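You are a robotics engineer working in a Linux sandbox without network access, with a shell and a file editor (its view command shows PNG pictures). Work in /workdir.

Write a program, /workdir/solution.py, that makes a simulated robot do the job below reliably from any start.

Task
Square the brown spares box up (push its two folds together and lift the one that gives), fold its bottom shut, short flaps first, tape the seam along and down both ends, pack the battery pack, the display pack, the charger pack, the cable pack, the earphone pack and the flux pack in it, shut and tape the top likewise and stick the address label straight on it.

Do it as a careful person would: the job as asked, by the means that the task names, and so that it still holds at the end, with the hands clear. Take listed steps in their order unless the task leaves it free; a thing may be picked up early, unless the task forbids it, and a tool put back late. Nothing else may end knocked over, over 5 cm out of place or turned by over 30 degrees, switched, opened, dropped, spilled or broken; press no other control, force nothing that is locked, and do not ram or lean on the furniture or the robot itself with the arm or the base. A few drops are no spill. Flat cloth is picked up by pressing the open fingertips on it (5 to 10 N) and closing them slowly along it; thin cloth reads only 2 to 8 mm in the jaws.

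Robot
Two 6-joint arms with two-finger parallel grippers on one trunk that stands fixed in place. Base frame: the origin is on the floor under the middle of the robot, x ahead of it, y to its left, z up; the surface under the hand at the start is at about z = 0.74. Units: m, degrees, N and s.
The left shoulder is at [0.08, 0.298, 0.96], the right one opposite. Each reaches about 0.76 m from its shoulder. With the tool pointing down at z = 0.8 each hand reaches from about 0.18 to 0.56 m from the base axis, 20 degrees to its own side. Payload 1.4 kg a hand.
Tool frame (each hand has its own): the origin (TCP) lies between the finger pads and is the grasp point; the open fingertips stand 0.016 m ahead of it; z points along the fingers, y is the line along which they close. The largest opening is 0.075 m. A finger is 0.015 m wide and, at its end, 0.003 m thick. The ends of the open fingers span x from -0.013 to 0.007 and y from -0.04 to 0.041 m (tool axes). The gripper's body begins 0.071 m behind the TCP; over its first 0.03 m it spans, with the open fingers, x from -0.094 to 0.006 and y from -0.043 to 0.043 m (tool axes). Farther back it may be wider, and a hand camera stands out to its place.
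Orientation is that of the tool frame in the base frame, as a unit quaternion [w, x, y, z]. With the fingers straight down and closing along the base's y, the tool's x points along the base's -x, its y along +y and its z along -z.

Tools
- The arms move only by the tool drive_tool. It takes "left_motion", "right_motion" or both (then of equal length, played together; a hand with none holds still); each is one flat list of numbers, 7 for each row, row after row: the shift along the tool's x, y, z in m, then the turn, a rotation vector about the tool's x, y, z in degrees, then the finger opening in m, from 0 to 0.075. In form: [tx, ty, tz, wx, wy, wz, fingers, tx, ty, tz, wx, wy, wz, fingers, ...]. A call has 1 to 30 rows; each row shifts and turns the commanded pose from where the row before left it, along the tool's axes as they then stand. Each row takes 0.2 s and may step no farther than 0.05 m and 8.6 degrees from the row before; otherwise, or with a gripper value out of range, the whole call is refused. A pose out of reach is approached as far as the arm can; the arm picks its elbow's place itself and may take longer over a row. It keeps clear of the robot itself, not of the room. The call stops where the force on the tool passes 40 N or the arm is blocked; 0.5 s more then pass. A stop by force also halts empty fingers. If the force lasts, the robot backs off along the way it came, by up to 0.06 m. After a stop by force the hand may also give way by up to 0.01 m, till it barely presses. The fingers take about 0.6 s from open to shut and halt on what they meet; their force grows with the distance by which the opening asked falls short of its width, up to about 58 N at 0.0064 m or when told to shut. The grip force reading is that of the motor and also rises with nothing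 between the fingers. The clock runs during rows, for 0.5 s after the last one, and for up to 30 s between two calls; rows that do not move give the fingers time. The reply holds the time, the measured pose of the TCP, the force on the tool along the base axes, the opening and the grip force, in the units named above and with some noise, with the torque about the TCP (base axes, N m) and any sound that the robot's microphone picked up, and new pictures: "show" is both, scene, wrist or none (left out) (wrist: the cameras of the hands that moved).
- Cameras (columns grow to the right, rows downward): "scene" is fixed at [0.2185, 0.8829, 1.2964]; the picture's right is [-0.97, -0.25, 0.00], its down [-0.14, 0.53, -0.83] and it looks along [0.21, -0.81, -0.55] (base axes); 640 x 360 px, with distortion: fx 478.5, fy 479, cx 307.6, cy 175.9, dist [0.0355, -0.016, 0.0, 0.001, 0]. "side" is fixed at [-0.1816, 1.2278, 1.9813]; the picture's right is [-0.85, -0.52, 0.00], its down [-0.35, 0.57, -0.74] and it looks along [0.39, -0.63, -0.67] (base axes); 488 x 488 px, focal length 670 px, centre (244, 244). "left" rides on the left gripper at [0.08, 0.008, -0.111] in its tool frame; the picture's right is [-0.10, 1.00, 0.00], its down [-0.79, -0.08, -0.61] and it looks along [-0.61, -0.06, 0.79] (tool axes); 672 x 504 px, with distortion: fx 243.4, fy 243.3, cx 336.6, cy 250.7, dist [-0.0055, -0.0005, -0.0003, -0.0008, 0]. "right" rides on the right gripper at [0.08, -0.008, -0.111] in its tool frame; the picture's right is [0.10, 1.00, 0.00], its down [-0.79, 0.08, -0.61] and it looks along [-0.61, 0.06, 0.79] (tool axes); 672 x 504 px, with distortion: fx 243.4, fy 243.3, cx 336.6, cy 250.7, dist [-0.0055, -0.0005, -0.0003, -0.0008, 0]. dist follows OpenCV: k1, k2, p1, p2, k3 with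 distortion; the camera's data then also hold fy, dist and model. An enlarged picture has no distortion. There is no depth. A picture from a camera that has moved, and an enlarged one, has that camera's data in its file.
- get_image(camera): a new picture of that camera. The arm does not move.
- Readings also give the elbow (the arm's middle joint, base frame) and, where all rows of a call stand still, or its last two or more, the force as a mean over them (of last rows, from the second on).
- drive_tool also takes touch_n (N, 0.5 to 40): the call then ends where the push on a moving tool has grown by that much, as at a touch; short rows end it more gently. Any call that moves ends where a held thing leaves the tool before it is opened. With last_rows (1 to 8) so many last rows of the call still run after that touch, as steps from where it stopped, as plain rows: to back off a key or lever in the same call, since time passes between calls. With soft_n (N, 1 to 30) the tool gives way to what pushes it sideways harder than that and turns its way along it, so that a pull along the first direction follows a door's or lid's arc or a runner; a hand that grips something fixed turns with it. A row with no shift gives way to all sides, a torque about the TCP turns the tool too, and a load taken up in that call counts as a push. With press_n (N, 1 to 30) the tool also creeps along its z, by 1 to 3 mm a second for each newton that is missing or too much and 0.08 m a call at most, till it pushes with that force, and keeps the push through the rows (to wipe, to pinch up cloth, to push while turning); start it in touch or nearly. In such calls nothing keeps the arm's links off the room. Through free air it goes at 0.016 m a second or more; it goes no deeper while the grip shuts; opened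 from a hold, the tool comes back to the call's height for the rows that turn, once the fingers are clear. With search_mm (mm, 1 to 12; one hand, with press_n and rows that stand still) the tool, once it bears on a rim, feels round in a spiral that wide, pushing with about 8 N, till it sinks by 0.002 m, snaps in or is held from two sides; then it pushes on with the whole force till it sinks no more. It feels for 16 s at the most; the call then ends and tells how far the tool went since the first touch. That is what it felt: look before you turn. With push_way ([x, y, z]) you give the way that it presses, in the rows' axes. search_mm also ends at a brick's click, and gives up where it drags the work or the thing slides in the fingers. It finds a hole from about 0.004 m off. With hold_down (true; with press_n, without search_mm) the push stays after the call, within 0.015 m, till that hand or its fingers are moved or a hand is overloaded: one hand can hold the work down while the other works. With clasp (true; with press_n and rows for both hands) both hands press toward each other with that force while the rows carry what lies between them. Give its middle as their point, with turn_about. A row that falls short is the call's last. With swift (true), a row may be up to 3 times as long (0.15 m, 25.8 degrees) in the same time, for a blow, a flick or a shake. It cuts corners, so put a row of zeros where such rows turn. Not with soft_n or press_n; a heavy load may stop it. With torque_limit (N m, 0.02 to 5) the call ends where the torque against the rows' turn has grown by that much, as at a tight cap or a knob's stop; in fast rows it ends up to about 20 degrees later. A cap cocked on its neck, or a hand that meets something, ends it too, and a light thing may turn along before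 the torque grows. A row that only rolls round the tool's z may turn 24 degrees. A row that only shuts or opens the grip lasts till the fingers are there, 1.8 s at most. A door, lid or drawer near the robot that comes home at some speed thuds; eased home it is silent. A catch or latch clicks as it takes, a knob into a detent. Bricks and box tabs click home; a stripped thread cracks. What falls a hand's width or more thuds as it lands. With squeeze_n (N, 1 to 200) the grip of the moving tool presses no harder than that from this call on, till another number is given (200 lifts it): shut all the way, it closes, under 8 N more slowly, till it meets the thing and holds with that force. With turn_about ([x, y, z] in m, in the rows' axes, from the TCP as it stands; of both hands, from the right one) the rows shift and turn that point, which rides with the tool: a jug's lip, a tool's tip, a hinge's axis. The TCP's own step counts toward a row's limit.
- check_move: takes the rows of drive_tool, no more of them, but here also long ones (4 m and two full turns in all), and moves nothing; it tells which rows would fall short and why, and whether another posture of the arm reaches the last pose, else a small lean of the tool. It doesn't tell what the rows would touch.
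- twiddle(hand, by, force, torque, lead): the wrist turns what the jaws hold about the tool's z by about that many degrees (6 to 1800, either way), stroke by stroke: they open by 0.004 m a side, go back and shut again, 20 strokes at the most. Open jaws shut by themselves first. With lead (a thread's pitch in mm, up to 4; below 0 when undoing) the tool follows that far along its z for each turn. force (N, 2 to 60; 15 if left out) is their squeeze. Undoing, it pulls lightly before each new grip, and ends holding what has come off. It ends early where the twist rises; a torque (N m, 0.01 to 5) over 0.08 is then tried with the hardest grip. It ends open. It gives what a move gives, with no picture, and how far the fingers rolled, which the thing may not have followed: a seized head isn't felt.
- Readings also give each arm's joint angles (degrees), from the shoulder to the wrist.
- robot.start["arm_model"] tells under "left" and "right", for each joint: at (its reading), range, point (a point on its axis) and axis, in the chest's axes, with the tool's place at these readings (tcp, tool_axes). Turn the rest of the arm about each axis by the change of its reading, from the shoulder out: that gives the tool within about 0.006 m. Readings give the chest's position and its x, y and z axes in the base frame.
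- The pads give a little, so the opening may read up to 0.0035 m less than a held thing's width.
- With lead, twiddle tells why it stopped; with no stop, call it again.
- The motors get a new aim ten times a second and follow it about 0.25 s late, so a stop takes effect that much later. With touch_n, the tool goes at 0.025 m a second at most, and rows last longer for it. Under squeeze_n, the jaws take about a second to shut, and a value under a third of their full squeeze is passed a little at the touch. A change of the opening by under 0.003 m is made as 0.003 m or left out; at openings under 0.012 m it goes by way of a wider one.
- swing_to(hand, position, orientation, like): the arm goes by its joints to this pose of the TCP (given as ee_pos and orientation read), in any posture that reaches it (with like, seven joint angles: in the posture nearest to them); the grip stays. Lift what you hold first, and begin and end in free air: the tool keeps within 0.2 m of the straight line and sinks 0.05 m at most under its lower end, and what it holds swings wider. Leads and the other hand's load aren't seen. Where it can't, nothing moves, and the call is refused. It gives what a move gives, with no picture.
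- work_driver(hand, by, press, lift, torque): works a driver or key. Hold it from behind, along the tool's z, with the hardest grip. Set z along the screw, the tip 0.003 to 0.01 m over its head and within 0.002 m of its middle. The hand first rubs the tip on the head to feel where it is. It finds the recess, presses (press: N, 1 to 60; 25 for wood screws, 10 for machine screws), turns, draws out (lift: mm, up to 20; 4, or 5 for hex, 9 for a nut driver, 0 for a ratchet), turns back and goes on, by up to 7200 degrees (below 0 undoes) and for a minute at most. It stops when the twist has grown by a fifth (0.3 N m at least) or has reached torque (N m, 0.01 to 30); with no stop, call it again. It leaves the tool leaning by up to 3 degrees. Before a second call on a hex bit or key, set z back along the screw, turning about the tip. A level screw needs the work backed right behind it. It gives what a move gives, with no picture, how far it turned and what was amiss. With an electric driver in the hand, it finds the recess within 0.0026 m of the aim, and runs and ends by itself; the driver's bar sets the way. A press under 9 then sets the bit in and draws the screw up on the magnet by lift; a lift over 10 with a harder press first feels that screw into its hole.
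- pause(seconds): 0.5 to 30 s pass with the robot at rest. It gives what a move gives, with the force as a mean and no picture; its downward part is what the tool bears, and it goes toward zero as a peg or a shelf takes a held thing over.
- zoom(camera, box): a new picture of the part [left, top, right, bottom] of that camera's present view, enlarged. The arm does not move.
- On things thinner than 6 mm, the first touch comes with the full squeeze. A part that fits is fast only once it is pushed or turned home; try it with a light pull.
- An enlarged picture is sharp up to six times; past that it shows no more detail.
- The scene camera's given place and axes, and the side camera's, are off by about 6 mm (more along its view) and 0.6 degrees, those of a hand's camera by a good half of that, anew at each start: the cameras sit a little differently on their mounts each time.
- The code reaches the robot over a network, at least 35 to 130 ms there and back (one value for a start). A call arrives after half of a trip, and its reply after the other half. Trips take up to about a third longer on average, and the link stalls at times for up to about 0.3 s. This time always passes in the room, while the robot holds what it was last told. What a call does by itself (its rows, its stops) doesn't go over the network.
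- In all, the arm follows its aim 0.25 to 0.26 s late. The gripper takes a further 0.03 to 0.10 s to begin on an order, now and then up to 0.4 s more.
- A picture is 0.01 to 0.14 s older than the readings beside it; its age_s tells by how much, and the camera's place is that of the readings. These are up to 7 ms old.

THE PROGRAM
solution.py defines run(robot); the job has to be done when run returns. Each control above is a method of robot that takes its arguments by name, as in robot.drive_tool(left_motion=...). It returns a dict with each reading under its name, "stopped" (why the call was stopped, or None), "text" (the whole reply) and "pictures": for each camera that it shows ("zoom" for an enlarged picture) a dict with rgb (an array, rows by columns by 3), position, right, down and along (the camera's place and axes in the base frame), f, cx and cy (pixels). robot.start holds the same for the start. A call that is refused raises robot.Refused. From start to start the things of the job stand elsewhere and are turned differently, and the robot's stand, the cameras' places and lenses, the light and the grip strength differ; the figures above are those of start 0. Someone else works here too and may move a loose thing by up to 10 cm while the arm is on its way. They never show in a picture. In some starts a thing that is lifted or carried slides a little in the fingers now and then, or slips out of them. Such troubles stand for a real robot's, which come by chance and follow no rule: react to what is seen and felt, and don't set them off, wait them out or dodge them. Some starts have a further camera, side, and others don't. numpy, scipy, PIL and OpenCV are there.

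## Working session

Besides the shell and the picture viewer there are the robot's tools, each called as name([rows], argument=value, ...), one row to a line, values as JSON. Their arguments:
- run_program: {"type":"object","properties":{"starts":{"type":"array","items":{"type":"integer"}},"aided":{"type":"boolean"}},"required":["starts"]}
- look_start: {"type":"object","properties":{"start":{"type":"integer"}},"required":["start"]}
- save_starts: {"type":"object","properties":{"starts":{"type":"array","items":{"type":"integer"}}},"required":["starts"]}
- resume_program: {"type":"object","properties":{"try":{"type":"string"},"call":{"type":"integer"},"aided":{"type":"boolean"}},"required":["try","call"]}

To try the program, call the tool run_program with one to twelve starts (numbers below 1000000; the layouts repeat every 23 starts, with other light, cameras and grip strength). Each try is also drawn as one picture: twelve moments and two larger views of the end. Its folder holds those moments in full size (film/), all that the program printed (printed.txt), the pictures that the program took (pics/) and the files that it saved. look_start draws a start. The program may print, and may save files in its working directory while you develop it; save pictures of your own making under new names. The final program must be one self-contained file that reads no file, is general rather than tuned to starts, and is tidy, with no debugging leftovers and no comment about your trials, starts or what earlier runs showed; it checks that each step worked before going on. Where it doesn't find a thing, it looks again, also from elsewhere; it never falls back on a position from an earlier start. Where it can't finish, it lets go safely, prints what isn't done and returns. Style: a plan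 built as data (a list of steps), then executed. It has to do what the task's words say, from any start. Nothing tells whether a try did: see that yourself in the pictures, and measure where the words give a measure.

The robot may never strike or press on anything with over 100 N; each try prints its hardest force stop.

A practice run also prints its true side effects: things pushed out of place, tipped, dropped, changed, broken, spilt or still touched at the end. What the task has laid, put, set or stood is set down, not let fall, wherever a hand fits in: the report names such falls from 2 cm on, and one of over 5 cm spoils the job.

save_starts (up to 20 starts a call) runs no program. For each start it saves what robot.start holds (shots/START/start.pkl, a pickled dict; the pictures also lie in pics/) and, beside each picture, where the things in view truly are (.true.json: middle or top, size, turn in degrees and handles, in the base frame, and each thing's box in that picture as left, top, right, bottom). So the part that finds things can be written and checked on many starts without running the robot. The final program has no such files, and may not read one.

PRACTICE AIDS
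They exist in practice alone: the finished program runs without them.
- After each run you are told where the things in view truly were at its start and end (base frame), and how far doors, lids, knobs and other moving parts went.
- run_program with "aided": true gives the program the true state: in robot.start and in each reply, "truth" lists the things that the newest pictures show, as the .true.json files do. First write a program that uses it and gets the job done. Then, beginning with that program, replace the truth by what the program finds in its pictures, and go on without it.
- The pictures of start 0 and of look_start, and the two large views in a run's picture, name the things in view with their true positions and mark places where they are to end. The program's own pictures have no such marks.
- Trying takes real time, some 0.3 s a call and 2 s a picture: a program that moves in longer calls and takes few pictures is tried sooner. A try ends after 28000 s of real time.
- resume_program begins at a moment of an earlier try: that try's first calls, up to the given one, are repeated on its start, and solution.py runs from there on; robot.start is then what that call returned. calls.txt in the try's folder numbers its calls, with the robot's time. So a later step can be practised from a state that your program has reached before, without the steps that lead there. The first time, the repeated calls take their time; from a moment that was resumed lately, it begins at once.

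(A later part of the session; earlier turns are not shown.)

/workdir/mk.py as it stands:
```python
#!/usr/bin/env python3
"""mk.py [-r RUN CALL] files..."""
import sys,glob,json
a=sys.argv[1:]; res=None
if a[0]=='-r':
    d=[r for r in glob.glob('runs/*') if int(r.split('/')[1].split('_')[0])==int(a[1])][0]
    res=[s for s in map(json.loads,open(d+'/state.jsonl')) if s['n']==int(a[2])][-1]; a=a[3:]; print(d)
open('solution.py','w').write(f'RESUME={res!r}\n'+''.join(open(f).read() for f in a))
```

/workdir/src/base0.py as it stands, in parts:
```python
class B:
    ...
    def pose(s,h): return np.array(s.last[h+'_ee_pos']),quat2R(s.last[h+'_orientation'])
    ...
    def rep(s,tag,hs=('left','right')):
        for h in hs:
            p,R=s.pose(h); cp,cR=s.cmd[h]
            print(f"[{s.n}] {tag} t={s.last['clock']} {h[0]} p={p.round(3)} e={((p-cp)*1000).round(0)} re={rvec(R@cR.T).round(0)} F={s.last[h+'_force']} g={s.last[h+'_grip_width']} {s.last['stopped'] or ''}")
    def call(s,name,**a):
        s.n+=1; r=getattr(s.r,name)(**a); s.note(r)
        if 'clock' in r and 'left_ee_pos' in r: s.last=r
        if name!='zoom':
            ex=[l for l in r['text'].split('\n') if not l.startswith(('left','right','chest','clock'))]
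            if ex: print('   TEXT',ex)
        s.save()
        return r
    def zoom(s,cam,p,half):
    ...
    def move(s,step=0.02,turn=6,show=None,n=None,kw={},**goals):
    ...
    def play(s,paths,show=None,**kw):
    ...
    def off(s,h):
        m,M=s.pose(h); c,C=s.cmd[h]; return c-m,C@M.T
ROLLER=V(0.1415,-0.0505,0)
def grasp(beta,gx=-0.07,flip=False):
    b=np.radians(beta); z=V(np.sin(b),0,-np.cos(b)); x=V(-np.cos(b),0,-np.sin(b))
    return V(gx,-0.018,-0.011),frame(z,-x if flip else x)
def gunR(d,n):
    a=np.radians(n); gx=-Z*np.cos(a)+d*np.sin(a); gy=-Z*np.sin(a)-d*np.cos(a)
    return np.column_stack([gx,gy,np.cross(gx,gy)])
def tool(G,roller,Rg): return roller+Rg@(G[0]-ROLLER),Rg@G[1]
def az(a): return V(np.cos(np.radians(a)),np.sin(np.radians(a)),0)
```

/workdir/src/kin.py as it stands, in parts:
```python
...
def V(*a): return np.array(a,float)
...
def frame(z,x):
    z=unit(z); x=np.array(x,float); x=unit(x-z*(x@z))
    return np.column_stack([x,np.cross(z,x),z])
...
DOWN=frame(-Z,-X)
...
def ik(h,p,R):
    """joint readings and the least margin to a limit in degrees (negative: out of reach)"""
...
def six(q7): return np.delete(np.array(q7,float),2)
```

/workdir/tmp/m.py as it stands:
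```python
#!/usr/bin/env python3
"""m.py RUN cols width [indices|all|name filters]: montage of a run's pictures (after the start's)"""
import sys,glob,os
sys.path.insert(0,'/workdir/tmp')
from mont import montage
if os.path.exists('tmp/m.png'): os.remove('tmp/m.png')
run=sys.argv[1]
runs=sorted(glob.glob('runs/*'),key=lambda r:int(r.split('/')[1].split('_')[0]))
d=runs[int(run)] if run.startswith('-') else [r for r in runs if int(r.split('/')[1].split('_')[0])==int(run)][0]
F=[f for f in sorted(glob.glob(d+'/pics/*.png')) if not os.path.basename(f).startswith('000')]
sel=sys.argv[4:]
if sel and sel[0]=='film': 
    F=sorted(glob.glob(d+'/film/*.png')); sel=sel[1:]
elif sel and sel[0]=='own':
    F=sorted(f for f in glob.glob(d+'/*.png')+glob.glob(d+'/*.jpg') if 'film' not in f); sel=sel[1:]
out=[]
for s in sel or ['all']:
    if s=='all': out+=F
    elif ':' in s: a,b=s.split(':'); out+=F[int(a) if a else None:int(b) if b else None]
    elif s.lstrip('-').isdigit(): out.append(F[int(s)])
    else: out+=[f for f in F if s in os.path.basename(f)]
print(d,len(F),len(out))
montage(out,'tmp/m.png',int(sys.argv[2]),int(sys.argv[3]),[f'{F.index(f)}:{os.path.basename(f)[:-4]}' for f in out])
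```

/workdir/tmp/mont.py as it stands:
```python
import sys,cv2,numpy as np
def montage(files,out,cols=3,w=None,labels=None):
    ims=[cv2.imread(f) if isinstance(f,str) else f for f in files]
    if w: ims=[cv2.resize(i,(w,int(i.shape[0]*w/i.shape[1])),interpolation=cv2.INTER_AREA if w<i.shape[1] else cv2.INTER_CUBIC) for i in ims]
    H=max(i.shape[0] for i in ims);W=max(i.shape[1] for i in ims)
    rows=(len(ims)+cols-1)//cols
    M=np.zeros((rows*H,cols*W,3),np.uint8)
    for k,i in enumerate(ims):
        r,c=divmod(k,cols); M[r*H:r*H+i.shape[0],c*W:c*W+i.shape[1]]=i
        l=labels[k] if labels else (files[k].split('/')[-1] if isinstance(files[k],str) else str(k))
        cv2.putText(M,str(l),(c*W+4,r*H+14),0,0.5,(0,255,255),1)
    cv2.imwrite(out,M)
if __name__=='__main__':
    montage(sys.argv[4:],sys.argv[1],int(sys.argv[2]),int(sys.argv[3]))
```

View /workdir/tmp/m.png

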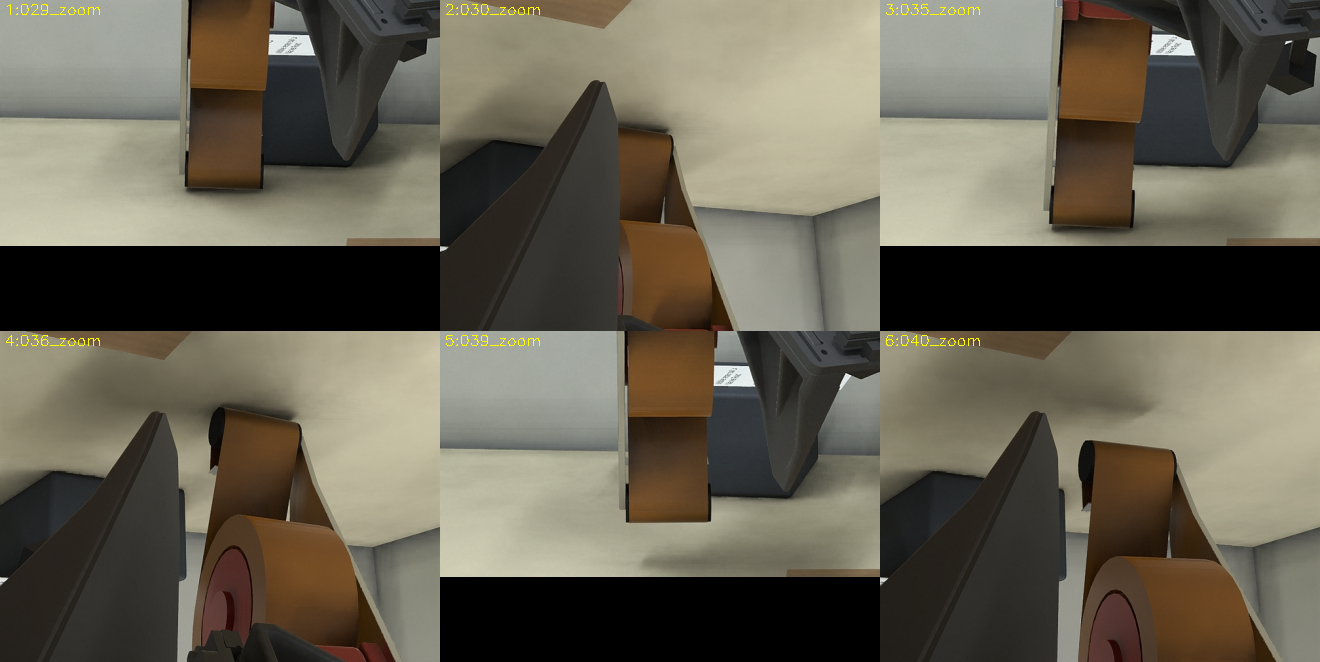

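```bash
cd /workdir; cat > exp/e4.py <<'E'
def run(robot):
    b=B(robot); H='right'
    G=grasp(0,-0.05,True)
    d=az(100); r0=V(0.56,-0.22,0.752)
    P=lambda r,n: tool(G,r,gunR(d,n))
    o,O=b.off(H)
    def go(r,n,tag,**k):
        p,R=P(r,n); b.move(right=(p+o,O@R),step=0.008,turn=3,**k); b.rep(tag,[H])
        m,M=b.pose(H); Rg=M@G[1].T; print('     roller',m+Rg@(ROLLER-G[0]),'n',np.degrees(np.arctan2(-Rg[2,1],-Rg[2,0])).round(1),b.last['right_torque'])
    go(r0-0.08*Z,-30,'press')
    for s in(0.04,0.08): go(r0-0.08*Z+s*d,-30,'drag')
    go(r0+0.06*Z+0.08*d,-40,'lift')
    b.zoom('scene',r0+0.04*d+0.04*Z,0.14)
    b.move(left=(V(0.30,0.25,0.85),DOWN,0)); b.move(left=(V(0.30,0.25,0.72),DOWN,0),step=0.01); b.rep('hold',['left'])
    d=az(115); r0=V(0.43,-0.06,0.764)
    go(r0+0.05*Z,-30,'over'); go(r0-0.06*Z,-30,'press')
    b.zoom('scene',r0+0.04*d+0.04*Z,0.14)
    for s in(0.03,0.06,0.09): go(r0-0.06*Z+s*d,-30,'drag')
    b.zoom('side',r0+0.04*d,0.14); b.zoom('left',r0+0.04*d,0.14)
    go(r0+0.06*Z+0.10*d,-30,'lift')
    b.zoom('scene',r0+0.04*d+0.04*Z,0.14);b.zoom('left',r0+0.04*d,0.14)
E
./mk.py -r 7 20 src/kin.py src/base0.py exp/e4.py
```

```text
runs/007_start12
```

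resume_program(try="007_start12", call=20, aided=true)

```text
start 12: the program ran to its end; ended at 73 s after 18 calls; force stops 0; side effects: so carton left is still touched; so gun is still touched; picture: runs/008_start12/film.png
truly, at the start (base frame, m): brown spares box middle [0.317, 0.166, 0.742], turned -85.0 degrees; battery pack middle [0.385, 0.516, 0.751], turned 157.0 degrees; brown spares box inside top [0.275, 0.163, 0.818], turned -85.0 degrees; display pack middle [0.605, 0.454, 0.752], turned -148.0 degrees; charger pack middle [0.411, 0.372, 0.758], turned 83.0 degrees; cable pack middle [0.555, 0.154, 0.754], turned -22.0 degrees; earphone pack middle [0.569, 0.302, 0.755], turned 152.0 degrees; flux pack middle [0.527, 0.069, 0.756], turned 2.0 degrees; address label middle [0.509, -0.354, 0.815], turned -93.0 degrees; brown spares box left bottom flap middle [0.232, 0.194, 0.748], turned to 0.0 degrees (shut 90.0, open 0.0); brown spares box left wall middle [0.314, 0.201, 0.748], turned to 2.0 degrees (shut 90.0, open 0.0); brown spares box front bottom flap middle [0.231, 0.159, 0.742], turned to 0.0 degrees (shut 90.0, open 0.0); brown spares box left top flap middle [0.396, 0.209, 0.748], turned to 0.0 degrees (shut 90.0, open 0.0); label feeder middle [0.535, -0.355, 0.777], turned -93.0 degrees; brown spares box front top flap middle [0.403, 0.174, 0.742], turned to 0.0 degrees (shut 90.0, open 0.0); red tape gun middle [0.489, -0.195, 0.769], turned 7.0 degrees
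truly, at the end (base frame, m): brown spares box middle [0.317, 0.166, 0.742], turned -85.0 degrees; battery pack middle [0.385, 0.516, 0.751], turned 157.0 degrees; brown spares box inside top [0.275, 0.163, 0.818], turned -85.0 degrees; display pack middle [0.605, 0.454, 0.752], turned -148.0 degrees; charger pack middle [0.411, 0.372, 0.758], turned 83.0 degrees; cable pack middle [0.555, 0.154, 0.754], turned -22.0 degrees; earphone pack middle [0.569, 0.302, 0.755], turned 152.0 degrees; flux pack middle [0.527, 0.069, 0.756], turned 2.0 degrees; address label middle [0.509, -0.354, 0.815], turned -93.0 degrees; brown spares box left wall middle [0.314, 0.201, 0.748], turned to 2.1 degrees (shut 90.0, open 0.0); red tape gun middle [0.376, 0.074, 0.993], turned -61.0 degrees; brown spares box left bottom flap middle [0.232, 0.194, 0.748], turned to 0.0 degrees (shut 90.0, open 0.0); brown spares box left top flap middle [0.396, 0.208, 0.748], turned to 0.0 degrees (shut 90.0, open 0.0); brown spares box front bottom flap middle [0.231, 0.159, 0.742], turned to 0.1 degrees (shut 90.0, open 0.0); brown spares box front top flap middle [0.403, 0.174, 0.742], turned to 0.0 degrees (shut 90.0, open 0.0); brown spares box back wall middle [0.33, 0.017, 0.751], turned to 178.0 degrees (shut 90.0, open 0.0)
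truly, parts that move: brown spares box left bottom flap turns from 90 (shut) to 0 (open) degrees: 0 at the start, 0 to 0 on the way, 0 at the end; brown spares box left wall turns from 90 (shut) to 0 (open) degrees: 2 at the start, 2 to 2.1 on the way, 2.1 at the end; brown spares box front bottom flap turns from 90 (shut) to 0 (open) degrees: 0 at the start, 0 to 0.1 on the way, 0.1 at the end; brown spares box left top flap turns from 90 (shut) to 0 (open) degrees: 0 at the start, 0 to 0 on the way, 0 at the end; brown spares box front top flap turns from 90 (shut) to 0 (open) degrees: 0 at the start, 0 to 0 on the way, 0 at the end; brown spares box right top flap turns from 90 (shut) to 0 (open) degrees: -0 at the start, -0 to -0 on the way, 0 at the end; brown spares box right wall turns from 90 (shut) to 0 (open) degrees: 2 at the start, 2 to 2 on the way, 2 at the end; brown spares box right bottom flap turns from 90 (shut) to 0 (open) degrees: -0 at the start, -0 to -0 on the way, 0 at the end
   REACH right 13 14 -6.980140381328567 [ 24.  48. 130. -95. 103. -33.]
[21] press t=43.0 r p=[ 0.558 -0.138  0.919] e=[-1.  9. 31.] re=[-5.  2. -1.] F=[-0.6, 0.4, 1.6] g=0.0217 
     roller [ 0.5764 -0.2213  0.7443] n -35.5 [-0.13, 0.13, -0.09]
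   REACH right 0 5 -6.657065789375082 [ 25.  48. 129. -95. 104. -33.]
[22] drag t=44.6 r p=[ 0.551 -0.102  0.921] e=[-2.  6. 33.] re=[-4.  0. -0.] F=[-3.8, -1.8, 1.1] g=0.0217 
     roller [ 0.5733 -0.1815  0.7449] n -34.8 [-0.02, -0.04, 0.05]
   REACH right 0 5 -4.659442176997203 [ 31.  49. 126. -93. 110. -34.]
[23] drag t=46.2 r p=[ 0.544 -0.062  0.922] e=[-1.  7. 34.] re=[-3. -0. -0.] F=[-2.1, -2.4, 1.6] g=0.0217 
     roller [ 0.5696 -0.1394  0.7454] n -34.3 [0.08, -0.04, 0.06]
   REACH right 0 17 -1.3602065921137267 [ 36.  48. 123. -89. 115. -35.]
[24] lift t=50.3 r p=[ 0.539 -0.023  0.994] e=[ -2.  15. -20.] re=[-5.  5. -0.] F=[0.4, -0.9, -7.5] g=0.0217 
     roller [ 0.5515 -0.1349  0.8351] n -44.9 [0.41, -0.03, 0.03]
[27] hold t=56.2 l p=[0.3   0.247 0.759] e=[-0. -3. 39.] re=[-0.  2. -1.] F=[-2.9, 2.0, 38.1] g=0.0 
[28] over t=60.5 r p=[0.414 0.029 1.025] e=[ 2. 19. -5.] re=[-6.  3. -1.] F=[3.4, 4.3, -5.8] g=0.0217 
     roller [ 0.4455 -0.0561  0.8533] n -37.5 [0.28, 0.01, 0.04]
   REACH right 13 14 -7.665094997086044 [ 54.  37. 141. -96. 118. -37.]
[29] press t=64.0 r p=[0.411 0.021 0.93 ] e=[-1. 11. 10.] re=[-6.  3. -1.] F=[0.1, 0.6, 0.1] g=0.0217 
     roller [ 0.4433 -0.0629  0.758 ] n -37.2 [0.11, 0.1, -0.05]
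   REACH right 0 4 -7.138606141694041 [ 55.  37. 140. -95. 119. -37.]
[31] drag t=65.5 r p=[0.399 0.045 0.932] e=[-1.  8. 12.] re=[-5.  2. -0.] F=[-0.8, -2.6, -1.1] g=0.0217 
     roller [ 0.4353 -0.0362  0.7587] n -36.8 [0.2, 0.04, 0.03]
   REACH right 0 4 -4.879672143738219 [ 59.  39. 136. -93. 124. -37.]
[32] drag t=66.9 r p=[0.386 0.073 0.934] e=[-0.  9. 14.] re=[-4.  1. -0.] F=[-1.2, -3.4, -0.5] g=0.0217 
     roller [ 0.4242 -0.004   0.7599] n -35.8 [0.31, 0.01, 0.04]
   REACH right 0 4 -2.398895842009793 [ 63.  40. 132. -90. 128. -38.]
[33] drag t=68.3 r p=[0.375 0.1   0.935] e=[ 1.  9. 15.] re=[-4.  1. -0.] F=[-1.6, -3.3, -1.3] g=0.0217 
     roller [0.414  0.0239 0.7608] n -35.9 [0.28, 0.02, 0.04]
[36] lift t=72.4 r p=[0.371 0.12  1.021] e=[  1.  19. -20.] re=[-7.  2. -0.] F=[-0.5, -0.6, -7.4] g=0.0217 
     roller [0.4055 0.0324 0.8502] n -38.5 [0.31, 0.04, 0.03]
```

```bash
cd /workdir; tmp/m.py -1 3 440 -6:
```

```text
runs/008_start12 6 6
```

View /workdir/tmp/m.png

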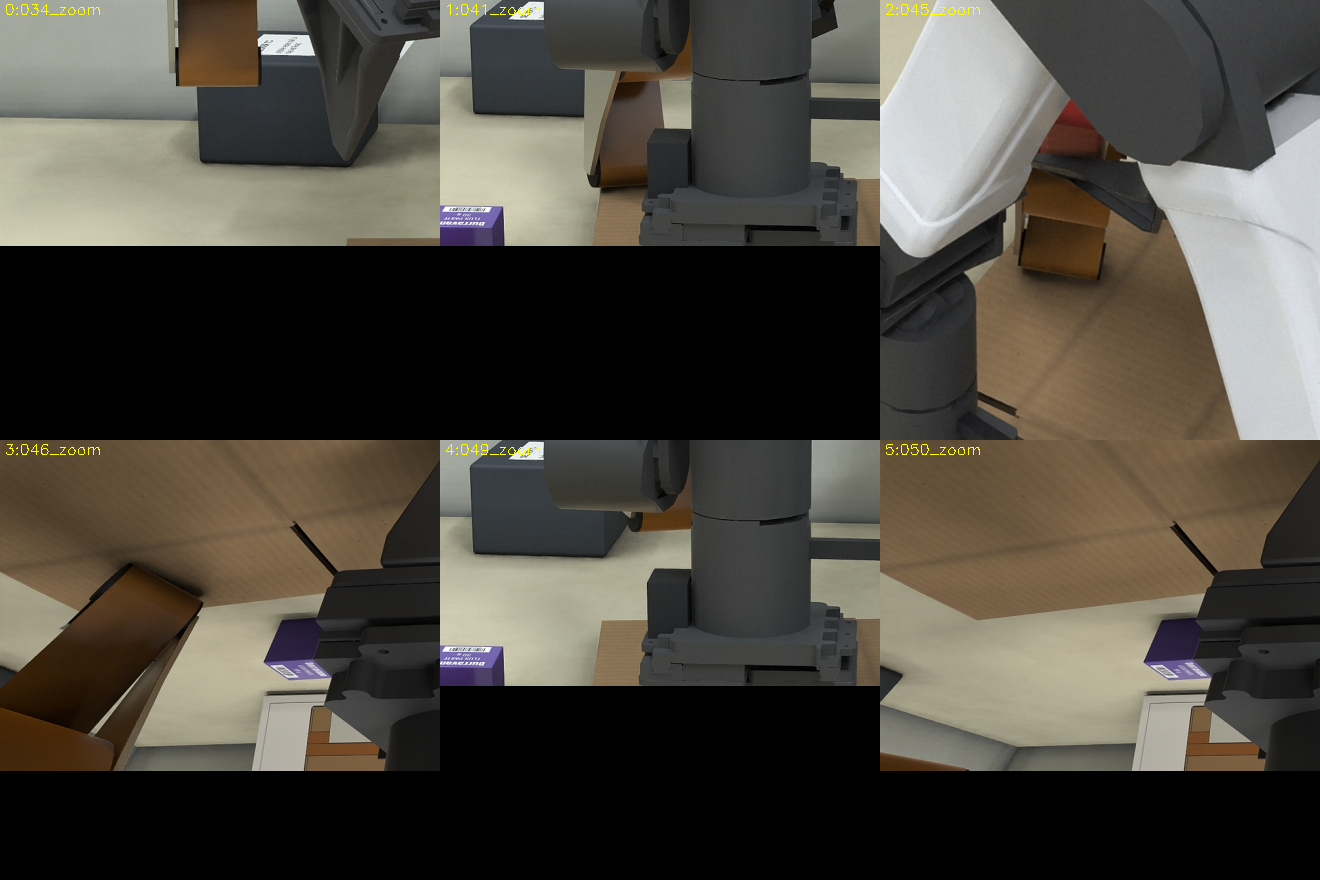

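```bash
cd /workdir; cat > exp/e4.py <<'E'
def run(robot):
    b=B(robot); H='right'
    G=grasp(0,-0.05,True)
    P=lambda r,n: tool(G,r,gunR(d,n))
    o,O=b.off(H)
    def go(r,n,tag,step=0.008,**k):
        p,R=P(r,n); b.move(right=(p+o,O@R),step=step,turn=3,**k); b.rep(tag,[H])
        m,M=b.pose(H); Rg=M@G[1].T; print('     roller',m+Rg@(ROLLER-G[0]),'n',np.degrees(np.arctan2(-Rg[2,1],-Rg[2,0])).round(1),'lean',np.degrees(Rg[2,2]).round(1),b.last['right_torque'])
    b.move(left=(V(0.35,0.45,0.95),frame(V(0.3,-0.3,-0.6),-Z)))
    d=az(140); r0=V(0.43,0.17,0.764)
    go(r0+0.05*Z,-30,'over',0.02); O=np.eye(3); go(r0-0.10*Z,-30,'press')
    b.zoom('scene',r0+0.04*d+0.04*Z,0.14)
    for s in(0.03,0.06,0.09): go(r0-0.10*Z+s*d,-30,'drag')
    b.zoom('side',r0+0.04*d,0.14); b.zoom('scene',r0+0.04*d,0.14)
    go(r0+0.06*Z+0.10*d,-30,'lift')
    b.zoom('scene',r0+0.04*d+0.04*Z,0.14);b.zoom('side',r0+0.04*d,0.14)
E
./mk.py -r 7 20 src/kin.py src/base0.py exp/e4.py
```

```text
runs/007_start12
```

resume_program(try="007_start12", call=20)

```text
start 12: the program ran to its end; ended at 64 s after 12 calls; force stops 0; side effects: so gun is still touched; picture: runs/009_start12/film.png
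truly, at the start (base frame, m): brown spares box middle [0.317, 0.166, 0.742], turned -85.0 degrees; battery pack middle [0.385, 0.516, 0.751], turned 157.0 degrees; brown spares box inside top [0.275, 0.163, 0.818], turned -85.0 degrees; display pack middle [0.605, 0.454, 0.752], turned -148.0 degrees; charger pack middle [0.411, 0.372, 0.758], turned 83.0 degrees; cable pack middle [0.555, 0.154, 0.754], turned -22.0 degrees; earphone pack middle [0.569, 0.302, 0.755], turned 152.0 degrees; flux pack middle [0.527, 0.069, 0.756], turned 2.0 degrees; address label middle [0.509, -0.354, 0.815], turned -93.0 degrees; brown spares box left bottom flap middle [0.232, 0.194, 0.748], turned to 0.0 degrees (shut 90.0, open 0.0); brown spares box left wall middle [0.314, 0.201, 0.748], turned to 2.0 degrees (shut 90.0, open 0.0); brown spares box front bottom flap middle [0.231, 0.159, 0.742], turned to 0.0 degrees (shut 90.0, open 0.0); brown spares box left top flap middle [0.396, 0.209, 0.748], turned to 0.0 degrees (shut 90.0, open 0.0); label feeder middle [0.535, -0.355, 0.777], turned -93.0 degrees; brown spares box front top flap middle [0.403, 0.174, 0.742], turned to 0.0 degrees (shut 90.0, open 0.0); red tape gun middle [0.489, -0.195, 0.769], turned 7.0 degrees
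truly, at the end (base frame, m): brown spares box middle [0.225, 0.139, 0.742], turned -56.0 degrees; battery pack middle [0.385, 0.516, 0.751], turned 157.0 degrees; brown spares box inside top [0.19, 0.116, 0.818], turned -56.0 degrees; display pack middle [0.605, 0.454, 0.752], turned -148.0 degrees; charger pack middle [0.411, 0.372, 0.758], turned 83.0 degrees; cable pack middle [0.555, 0.154, 0.754], turned -22.0 degrees; earphone pack middle [0.569, 0.302, 0.755], turned 152.0 degrees; flux pack middle [0.527, 0.069, 0.756], turned 2.0 degrees; address label middle [0.509, -0.354, 0.815], turned -93.0 degrees; red tape gun middle [0.328, 0.249, 0.936], turned -47.0 degrees; brown spares box left top flap middle [0.274, 0.214, 0.748], turned to 0.4 degrees (shut 90.0, open 0.0); brown spares box front top flap middle [0.297, 0.187, 0.742], turned to -0.0 degrees (shut 90.0, open 0.0); brown spares box left wall middle [0.206, 0.168, 0.748], turned to 2.0 degrees (shut 90.0, open 0.0); yellow scrap tray middle [0.51, 0.625, 0.752], turned -90.0 degrees; brown spares box left bottom flap middle [0.137, 0.123, 0.748], turned to 0.0 degrees (shut 90.0, open 0.0); brown spares box back top flap middle [0.38, 0.062, 0.751], turned to 0.0 degrees (shut 90.0, open 0.0)
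truly, parts that move: brown spares box left bottom flap turns from 90 (shut) to 0 (open) degrees: 0 at the start, 0 to 0 on the way, 0 at the end; brown spares box left wall turns from 90 (shut) to 0 (open) degrees: 2 at the start, 2 to 2 on the way, 2 at the end; brown spares box front bottom flap turns from 90 (shut) to 0 (open) degrees: 0 at the start, 0 to 0 on the way, 0 at the end; brown spares box left top flap turns from 90 (shut) to 0 (open) degrees: 0 at the start, 0 to 0.4 on the way, 0.4 at the end; brown spares box front top flap turns from 90 (shut) to 0 (open) degrees: 0 at the start, 0 to 0 on the way, -0 at the end; brown spares box back top flap turns from 90 (shut) to 0 (open) degrees: 0 at the start, 0 to 0 on the way, 0 at the end; brown spares box back wall turns from 90 (shut) to 0 (open) degrees: 178 at the start, 178 to 178 on the way, 178 at the end; brown spares box back bottom flap turns from 90 (shut) to 0 (open) degrees: 0 at the start, 0 to 0 on the way, 0 at the end
[22] over t=49.4 r p=[0.385 0.217 0.999] e=[ -1.  -9. -31.] re=[-4.  4. -1.] F=[-3.1, -5.8, -3.0] g=0.0217 
     roller [0.4409 0.1536 0.8238] n -35.1 lean 0.7 [0.27, 0.1, -0.06]
[23] press t=53.8 r p=[0.39  0.229 0.928] e=[ 4.  3. 47.] re=[ 4. -5. -0.] F=[-1.8, -3.7, 6.6] g=0.0217 
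     roller [0.4516 0.1889 0.7474] n -31.6 lean -6.4 [-0.46, -0.22, -0.11]
[25] drag t=55.4 r p=[0.369 0.246 0.928] e=[ 6.  1. 48.] re=[ 4. -5.  0.] F=[-1.7, -3.9, 6.3] g=0.0217 
     roller [0.4315 0.2077 0.7481] n -31.4 lean -6.7 [-0.31, -0.38, 0.03]
[26] drag t=56.8 r p=[0.347 0.265 0.93 ] e=[ 7.  1. 50.] re=[ 5. -5.  0.] F=[-0.8, -4.1, 4.7] g=0.0217 
     roller [0.4085 0.2279 0.7491] n -31.0 lean -6.7 [-0.27, -0.45, 0.08]
[27] drag t=58.2 r p=[0.324 0.285 0.931] e=[ 7.  2. 51.] re=[ 5. -5.  0.] F=[-0.8, -4.3, 4.9] g=0.0217 
     roller [0.3845 0.249  0.7499] n -30.6 lean -6.7 [-0.27, -0.45, 0.09]
[30] lift t=63.2 r p=[0.308 0.286 0.973] e=[ -1.  -5. -67.] re=[-7.  4.  1.] F=[0.7, 0.1, -7.4] g=0.0217 
     roller [0.3426 0.212  0.796 ] n -31.7 lean 7.8 [0.28, 0.09, 0.09]
```

```bash
cd /workdir; tmp/m.py -1 3 440 -5:
```

```text
runs/009_start12 5 5
```

View /workdir/tmp/m.png

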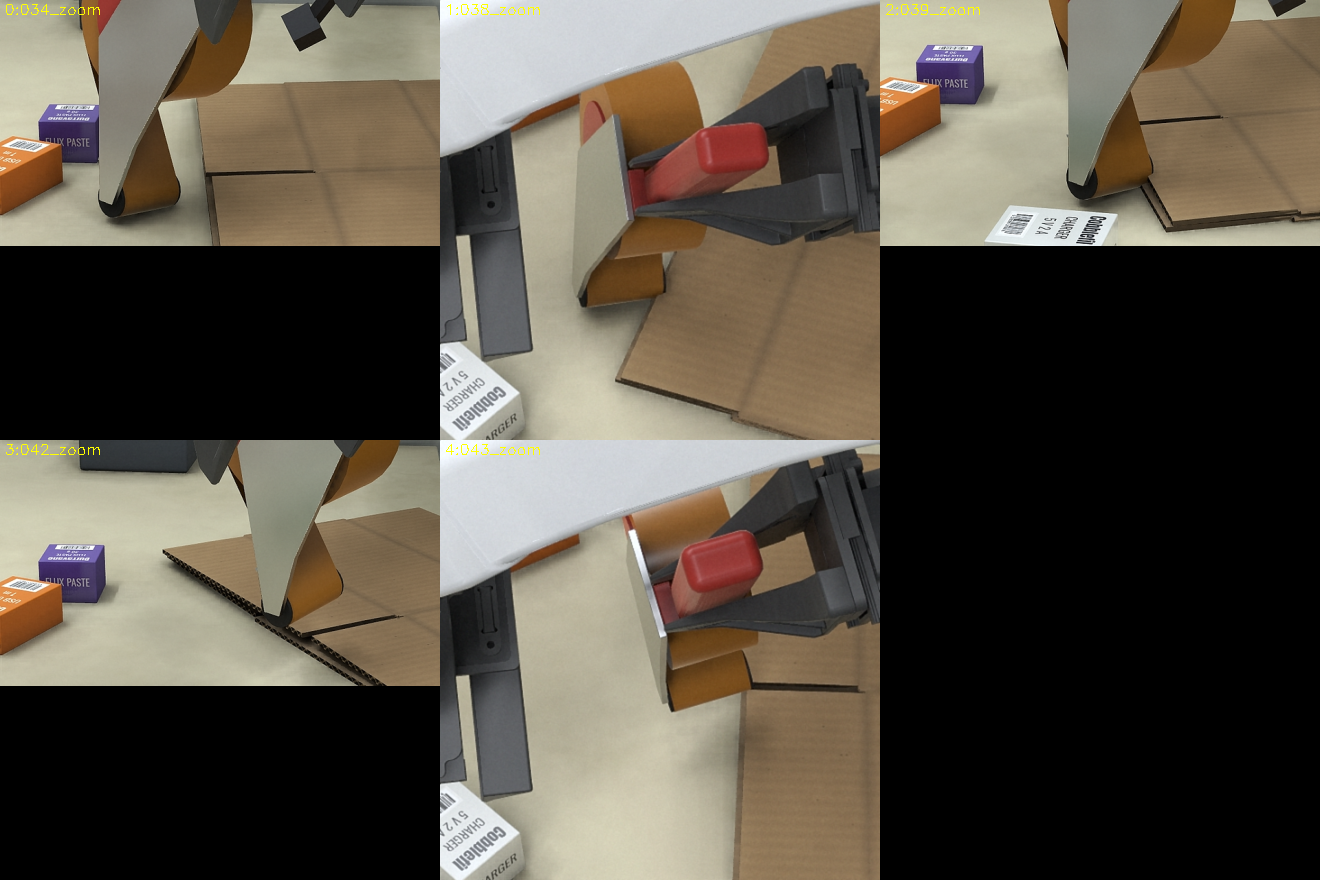

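```bash
cd /workdir; cat >> src/base0.py <<'E'
TIP=V(0,0,0.016)
def tipP(t,R): return t-R@TIP,R
def boxrep(b,cam='scene'):
    old=b.T; b.T={}
    b.call('get_image',camera=cam); T=b.T; b.T={**old,**T}
    t=T.get('box',{}); print('   box',t.get('centre'),t.get('yaw'),t.get('tilt'),{''.join(w[0] for w in k.split()[1:]).upper()+('' if 'back' not in k else 'k'):v['now'] for k,v in T.items() if 'now' in v})
E
cat > exp/e5.py <<'E'
def run(robot):
    b=B(robot)
    t=b.T['box']; c=V(*t['centre']); c[2]=0.74; u=az(t['yaw']); v=np.cross(Z,u)
    RL=lambda a: frame(-Z*np.cos(np.radians(a))+u*np.sin(np.radians(a)),-v)
    RR=lambda a: frame(-Z*np.cos(np.radians(a))-u*np.sin(np.radians(a)),-v)
    L=c-0.125*u; Rr=c+0.275*u
    b.move(left=(*tipP(L+0.06*Z,RL(14)),0),right=(*tipP(Rr+0.06*Z,RR(20)),0))
    b.move(left=tipP(L+0.015*Z,RL(14)),right=tipP(Rr+0.015*Z,RR(20)),step=0.01); b.rep('near')
    b.move(left=tipP(L-0.008*Z,RL(14)),right=tipP(Rr-0.006*Z,RR(20)),step=0.005); b.rep('down')
    L=c-0.105*u; Rr=c+0.25*u
    b.move(left=tipP(L-0.008*Z,RL(14)),right=tipP(Rr-0.004*Z,RR(20)),step=0.005); b.rep('push'); boxrep(b)
    for ths in([5,8,11,14,17,20],range(24,49,4),range(52,77,4),range(80,101,4)):
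        PL=[];PR=[]
        for th in ths:
            a=np.radians(th); f=c+0.11*u+0.15*(np.cos(a)*u+np.sin(a)*Z)
            PR.append((*tipP(f-0.014*u-Z*(0.005+0.015*min(1,th/40)),RR(20+th*0.2)),0))
            PL.append((*tipP(L-0.008*Z,RL(14+max(0,th-40)*0.45)),0))
        b.play(dict(left=PL,right=PR)); b.rep(str(th)); boxrep(b)
    p,R=b.cmd['right']; b.move(right=(p+0.08*u,R),step=0.01); boxrep(b)
    b.move(right=(p+0.16*u+0.02*Z,R),step=0.01);b.call('pause',seconds=3); boxrep(b)
E
./mk.py src/kin.py src/base0.py exp/e5.py
```

```text
(no output)
```

run_program(starts=[16], aided=true)

```text
start 16: the program ran to its end; ended at 25 s after 18 calls; force stops 0; side effects: so carton is still touched; picture: runs/010_start16/film.png
truly, at the start (base frame, m): brown spares box middle [0.34, 0.038, 0.742], turned -90.0 degrees; battery pack middle [0.419, 0.266, 0.751], turned -164.0 degrees; brown spares box inside top [0.298, 0.038, 0.818], turned -90.0 degrees; display pack middle [0.363, 0.381, 0.752], turned -40.0 degrees; charger pack middle [0.622, 0.206, 0.758], turned -156.0 degrees; cable pack middle [0.57, 0.333, 0.754], turned -157.0 degrees; earphone pack middle [0.513, 0.203, 0.755], turned 99.0 degrees; flux pack middle [0.326, 0.277, 0.756], turned -9.0 degrees; address label middle [0.569, -0.453, 0.815], turned -94.0 degrees; brown spares box back bottom flap middle [0.254, -0.113, 0.751], turned to 0.0 degrees (shut 90.0, open 0.0); brown spares box left wall middle [0.339, 0.073, 0.748], turned to 2.0 degrees (shut 90.0, open 0.0); brown spares box front bottom flap middle [0.253, 0.037, 0.742], turned to 0.0 degrees (shut 90.0, open 0.0); brown spares box back wall middle [0.341, -0.112, 0.751], turned to 178.0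 degrees (shut 90.0, open 0.0); brown spares box left bottom flap middle [0.257, 0.072, 0.748], turned to 0.0 degrees (shut 90.0, open 0.0); brown spares box left top flap middle [0.422, 0.074, 0.748], turned to 0.0 degrees (shut 90.0, open 0.0); brown spares box front top flap middle [0.426, 0.039, 0.742], turned to 0.0 degrees (shut 90.0, open 0.0)
truly, at the end (base frame, m): brown spares box middle [0.339, 0.045, 0.742], turned -90.0 degrees; battery pack middle [0.419, 0.266, 0.751], turned -164.0 degrees; brown spares box inside top [0.297, 0.045, 0.818], turned -90.0 degrees; display pack middle [0.363, 0.381, 0.752], turned -40.0 degrees; charger pack middle [0.622, 0.206, 0.758], turned -156.0 degrees; cable pack middle [0.57, 0.333, 0.754], turned -157.0 degrees; earphone pack middle [0.513, 0.203, 0.755], turned 99.0 degrees; flux pack middle [0.326, 0.277, 0.756], turned -9.0 degrees; address label middle [0.569, -0.453, 0.815], turned -94.0 degrees; brown spares box left wall middle [0.339, 0.08, 0.748], turned to 2.0 degrees (shut 90.0, open 0.0); brown spares box left top flap middle [0.422, 0.081, 0.748], turned to 0.0 degrees (shut 90.0, open 0.0); brown spares box left bottom flap middle [0.257, 0.08, 0.748], turned to 0.0 degrees (shut 90.0, open 0.0); brown spares box front top flap middle [0.426, 0.046, 0.742], turned to 0.0 degrees (shut 90.0, open 0.0); brown spares box front bottom flap middle [0.253, 0.045, 0.742], turned to 0.0 degrees (shut 90.0, open 0.0); brown spares box right wall middle [0.34, -0.14, 0.744], turned to 2.0 degrees (shut 90.0, open 0.0); brown spares box back wall middle [0.34, -0.105, 0.751], turned to 178.0 degrees (shut 90.0, open 0.0)
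truly, parts that move: brown spares box back bottom flap turns from 90 (shut) to 0 (open) degrees: 0 at the start, 0 to 0 on the way, 0 at the end; brown spares box left wall turns from 90 (shut) to 0 (open) degrees: 2 at the start, 2 to 2 on the way, 2 at the end; brown spares box front bottom flap turns from 90 (shut) to 0 (open) degrees: 0 at the start, 0 to 0 on the way, 0 at the end; brown spares box back wall turns from 90 (shut) to 0 (open) degrees: 178 at the start, 178 to 178 on the way, 178 at the end; brown spares box left bottom flap turns from 90 (shut) to 0 (open) degrees: 0 at the start, 0 to 0 on the way, 0 at the end; brown spares box left top flap turns from 90 (shut) to 0 (open) degrees: 0 at the start, 0 to 0 on the way, 0 at the end; brown spares box front top flap turns from 90 (shut) to 0 (open) degrees: 0 at the start, 0 to 0 on the way, 0 at the end; brown spares box back top flap turns from 90 (shut) to 0 (open) degrees: 0 at the start, 0 to 0 on the way, 0 at the end
[2] near t=5.1 l p=[0.342 0.169 0.778] e=[3. 2. 7.] re=[ 1. -1. -0.] F=[0.1, 0.6, 2.3] g=0.0 
[2] near t=5.1 r p=[ 0.343 -0.243  0.776] e=[ 3. -1.  5.] re=[-1. -0. -0.] F=[-0.4, 0.1, 1.0] g=0.0 
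[3] down t=6.7 l p=[0.344 0.169 0.755] e=[4. 2. 7.] re=[ 1. -1. -0.] F=[0.3, 0.1, 5.2] g=0.0 
[3] down t=6.7 r p=[ 0.344 -0.243  0.756] e=[ 4. -1.  7.] re=[-1. -0. -0.] F=[0.9, -1.5, 4.1] g=0.0 
[4] push t=8.6 l p=[0.344 0.166 0.755] e=[ 4. 19.  7.] re=[ 3. -1. -0.] F=[-1.8, 6.6, 6.7] g=0.0 
[4] push t=8.6 r p=[ 0.344 -0.24   0.756] e=[  4. -23.   5.] re=[-4. -0.  0.] F=[0.2, -10.1, 10.4] g=0.0 
   TEXT ['taken']
   box [0.34, 0.038, 0.742] -90.0 0 {'LW': 2.0, 'LTF': 0.0, 'BWk': 178.0, 'LBF': 0.0, 'FTF': 0.0, 'BTFk': 0.0}
[6] 20 t=10.5 l p=[0.344 0.166 0.755] e=[ 4. 19.  7.] re=[ 3. -1. -0.] F=[-1.9, 7.0, 8.2] g=0.0 
[6] 20 t=10.5 r p=[ 0.339 -0.21   0.785] e=[-1. -4. -8.] re=[-1.  0.  0.] F=[0.4, 0.0, -2.3] g=0.0 
   TEXT ['taken']
   box [0.339, 0.05, 0.742] -90.0 0 {'LW': 2.0, 'LTF': 0.0, 'BWk': 178.0, 'LBF': 0.0, 'BBFk': 0.0, 'FTF': 0.0, 'BTFk': 0.0}
[8] 48 t=12.6 l p=[0.344 0.166 0.755] e=[ 4. 19.  8.] re=[ 5. -1.  1.] F=[1.6, 5.6, 9.0] g=0.0 
[8] 48 t=12.6 r p=[ 0.335 -0.171  0.837] e=[-5. -4. -9.] re=[-1.  0.  0.] F=[0.1, -1.3, -2.7] g=0.0 
   TEXT ['taken']
   box [0.339, 0.05, 0.742] -90.0 0 {'LW': 2.0, 'BWk': 178.0, 'LTF': 0.0, 'LBF': 0.0, 'BBFk': 0.0, 'BTFk': 0.0, 'FTF': 0.0}
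[10] 76 t=14.7 l p=[0.344 0.17  0.754] e=[ 4. 19.  8.] re=[5. 0. 1.] F=[0.7, 6.3, 10.2] g=0.0 
[10] 76 t=14.7 r p=[ 0.333 -0.11   0.869] e=[-7. -7. -9.] re=[-2.  2.  0.] F=[0.2, 0.0, -1.7] g=0.0 
   TEXT ['taken']
   box [0.339, 0.05, 0.742] -90.0 0 {'LW': 2.0, 'LTF': 0.0, 'BWk': 178.0, 'LBF': 0.0, 'BBFk': 0.0, 'FTF': 0.0, 'BTFk': 0.0}
[12] 100 t=16.6 l p=[0.345 0.167 0.751] e=[ 5. 13.  7.] re=[3. 0. 2.] F=[-1.1, 8.3, 10.7] g=0.0 
[12] 100 t=16.6 r p=[ 0.335 -0.049  0.88 ] e=[-5. -6.  0.] re=[-1. -0.  0.] F=[-3.7, -2.0, 1.0] g=0.0 
   TEXT ['taken']
   box [0.339, 0.048, 0.742] -90.0 0 {'LW': 2.0, 'LTF': 0.0, 'LBF': 0.0, 'BWk': 178.0, 'FTF': 0.0, 'FBF': 0.0, 'BBFk': 0.0}
   TEXT ['taken']
   box [0.339, 0.045, 0.742] -90.0 0 {'LW': 2.0, 'LTF': 0.0, 'BWk': 178.0, 'LBF': 0.0, 'FTF': 0.0, 'BBFk': 0.0, 'BTFk': 0.0}
   TEXT ['taken']
   box [0.339, 0.045, 0.742] -90.0 0 {'LW': 2.0, 'LTF': 0.0, 'LBF': 0.0, 'FTF': 0.0, 'FBF': 0.0, 'BWk': 178.0, 'BBFk': 0.0}
```

```bash
cd /workdir; tmp/m.py -1 3 500 0 1 2 3 4 6
```

```text
runs/010_start16 7 6
```

View /workdir/tmp/m.png

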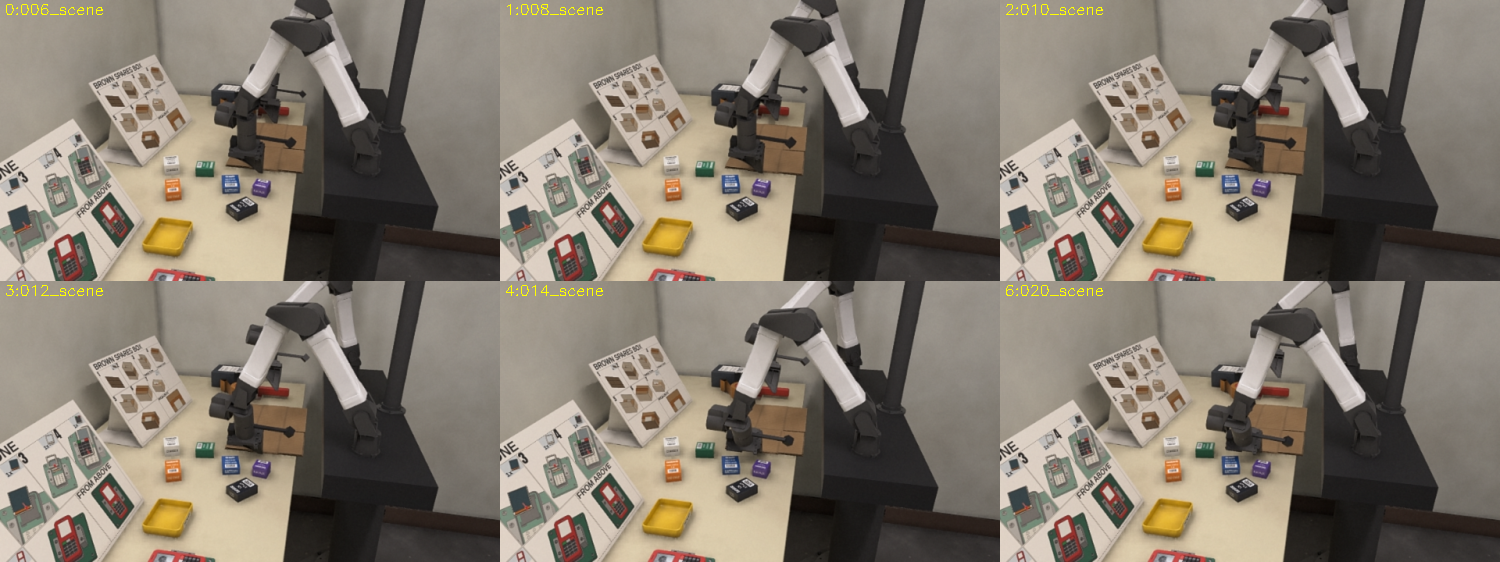

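```bash
cd /workdir; cat > tmp/a.py <<'E'
exec(open('src/kin.py').read())
np.set_printoptions(precision=2)
for run in('runs/010_start16','runs/007_start12'):
  prev={}
  for s in map(json.loads,open(run+'/state.jsonl')):
    for h in(['right']):
        qc=ik(h,*map(np.array,s['cmd'][h]))[0]; qm=six(s['last'][h+'_joint angles'])
        if h in prev and np.abs(qc-prev[h]).max()>0.01: print(s['n'],h[0],'dq',(qc-prev[h]).round(0),'lag',qc-qm,s['last'][h+'_force'],s['last'][h+'_torque'])
        prev[h]=qc
E
python3 tmp/a.py
```

```text
2 r dq [ 0.  7.  3. -9.  0.  0.] lag [-0.19  0.83  0.73 -1.1  -0.8  -0.38] [-0.4, 0.1, 1.0] [-0.08, 0.03, -0.01]
3 r dq [ 0.  4.  1. -4.  0.  0.] lag [-0.29  1.09  0.69 -1.22 -0.8  -0.38] [0.9, -1.5, 4.1] [-0.02, 0.04, 0.0]
4 r dq [ 4. -1.  0. -1.  0.  5.] lag [ 2.13  1.08  0.95 -2.68 -3.73  2.52] [0.2, -10.1, 10.4] [-0.03, -0.14, 0.17]
6 r dq [ 0. -6. -1.  7. -4.  0.] lag [ 0.15 -1.01 -0.5   1.1  -1.21  0.49] [0.4, 0.0, -2.3] [-0.09, -0.08, 0.04]
8 r dq [ 4. -6. -3.  6. -5.  5.] lag [ 0.05 -0.39 -1.38  0.97 -1.2   0.48] [0.1, -1.3, -2.7] [-0.07, -0.07, 0.02]
10 r dq [ 8. -2. -3. -1. -4. 10.] lag [ 0.15 -0.83 -0.74 -0.95 -1.2   0.81] [0.2, 0.0, -1.7] [-0.08, 0.02, 0.02]
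12 r dq [ 8.  3. -1. -9. -2. 10.] lag [ 0.07  1.29 -0.91 -1.19 -1.24  0.79] [-3.7, -2.0, 1.0] [-0.06, -0.03, -0.02]
14 r dq [-13.  -3.   3.   9.  -3. -15.] lag [-0.36 -1.14  0.35  1.12 -1.3  -0.96] [3.9, 1.8, -1.3] [-0.09, -0.01, -0.05]
16 r dq [-14.  -1.  -4.  17.  -1. -18.] lag [-0.21 -0.96 -1.    1.11 -1.08 -0.81] [-0.2, 0.8, -1.9] [-0.08, -0.02, -0.06]
2 r dq [  0.   8.   6. -14.   0.  -0.] lag [ 0.2   0.89  0.85 -1.15  0.    0.4 ] [-0.2, -0.7, 1.6] [0.0, 0.02, 0.06]
3 r dq [ 0.  1.  1. -1. -0.  0.] lag [ 0.37  1.07  0.84 -1.14 -0.08  0.59] [-1.1, -1.3, 1.7] [-0.05, 0.04, 0.03]
5 r dq [ -0. -12. -11.  23.   0.  -0.] lag [ 0.1  -2.66 -1.99  0.65  0.   -0.1 ] [0.4, -0.2, -6.9] [-0.12, 0.34, -0.04]
6 r dq [  4. -22.  32. -10.   0.  86.] lag [ 0.41 -2.27  0.07 -1.29  0.9   2.01] [4.0, 0.0, -4.0] [0.31, 0.29, 0.03]
7 r dq [ -0.   7.   7. -14.   0.  -0.] lag [ 0.31 -0.11 -0.28 -2.21  1.    0.51] [0.2, -0.7, -2.2] [0.31, 0.23, 0.01]
8 r dq [ 0.  4.  2. -9.  1.  0.] lag [ 0.41 -0.13 -0.19 -2.22  2.    0.4 ] [0.4, -0.5, -2.3] [0.41, 0.27, 0.06]
9 r dq [-0.  5.  2. -4. -1. -0.] lag [ 0.11  0.76 -0.03 -1.54 -0.1  -0.19] [0.0, 0.5, 1.4] [-0.29, 0.17, 0.0]
11 r dq [  0. -13.  -7.  20.   0.   0.] lag [ 0.11 -0.96 -0.53  1.3  -0.1  -0.09] [1.0, 0.8, -1.1] [-0.03, -0.05, 0.02]
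12 r dq [  3.   7. -10.   3.   0. -72.] lag [ 0.25  1.12 -1.2   0.77 -0.2  -1.35] [-4.1, -2.0, -0.2] [0.01, -0.06, -0.08]
13 r dq [ 11.  -7.  10.  -3.   0. -96.] lag [ 0.48 -1.24  0.84 -1.   -0.1  -1.72] [3.7, 1.0, -0.5] [-0.09, 0.0, -0.03]
14 r dq [  0.  13.   7. -20.   0.   0.] lag [ 0.38  0.84  0.42 -1.26 -0.1  -0.42] [0.4, -0.3, 2.6] [-0.07, 0.04, -0.03]
15 r dq [ 0.  1.  0. -1. -0. -0.] lag [ 0.3   0.97  0.24 -0.77 -0.25 -0.64] [0.0, -0.8, 1.6] [-0.08, 0.03, -0.03]
17 r dq [ -0. -20. -17.  37.   0.   0.] lag [ 0.28 -2.03 -1.23  1.46  2.3   0.38] [-0.4, 0.7, -6.7] [0.24, 0.15, 0.02]
18 r dq [  -0.    5.   15. -110.   19.   38.] lag [ 0.25 -0.51 -2.42 -6.58  1.45 -1.8 ] [-3.8, -1.6, -3.7] [0.2, 0.09, 0.1]
19 r dq [  0.  15.   2. -27.   1.  -2.] lag [ 0.33 -0.36 -0.57 -8.5   0.65 -3.49] [1.6, -0.9, -1.5] [0.29, 0.11, 0.07]
20 r dq [ 0. -0.  3. -2. -1. -1.] lag [ 0.43 -0.5  -0.25 -6.78 -0.3  -3.53] [0.5, -0.3, -2.0] [0.25, 0.1, 0.01]
21 r dq [ 0.  6.  1. -5. -0. -0.] lag [ 0.37 -0.16 -0.47 -6.15 -0.62 -3.19] [0.2, 0.6, -1.8] [0.28, 0.09, -0.07]
22 r dq [ 0.  6. -1. -6.  0.  0.] lag [ 0.37  0.77 -1.01 -3.84 -0.52 -1.19] [-1.8, -1.4, 1.1] [0.02, 0.16, -0.04]
25 r dq [ 4.  1. -3.  2.  4. -1.] lag [ 0.34  0.4  -1.61 -2.08  0.71 -1.3 ] [-2.7, -2.0, -0.6] [0.17, -0.05, 0.02]
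26 r dq [ 4.  1. -3.  2.  4. -1.] lag [ 0.55  0.4  -1.61 -1.44  0.78 -1.81] [-3.4, -2.6, 0.6] [0.21, -0.12, 0.05]
27 r dq [ 4.  2. -4.  2.  4. -1.] lag [ 0.39  0.47 -1.59 -1.63  0.58 -2.01] [-1.7, -2.8, -0.2] [0.21, -0.12, 0.03]
30 r dq [ 2. -9. -3. 12.  2. -0.] lag [ 0.53 -3.2  -2.06 -1.59  0.7  -2.12] [-0.1, -0.5, -7.9] [0.33, -0.02, 0.01]
```

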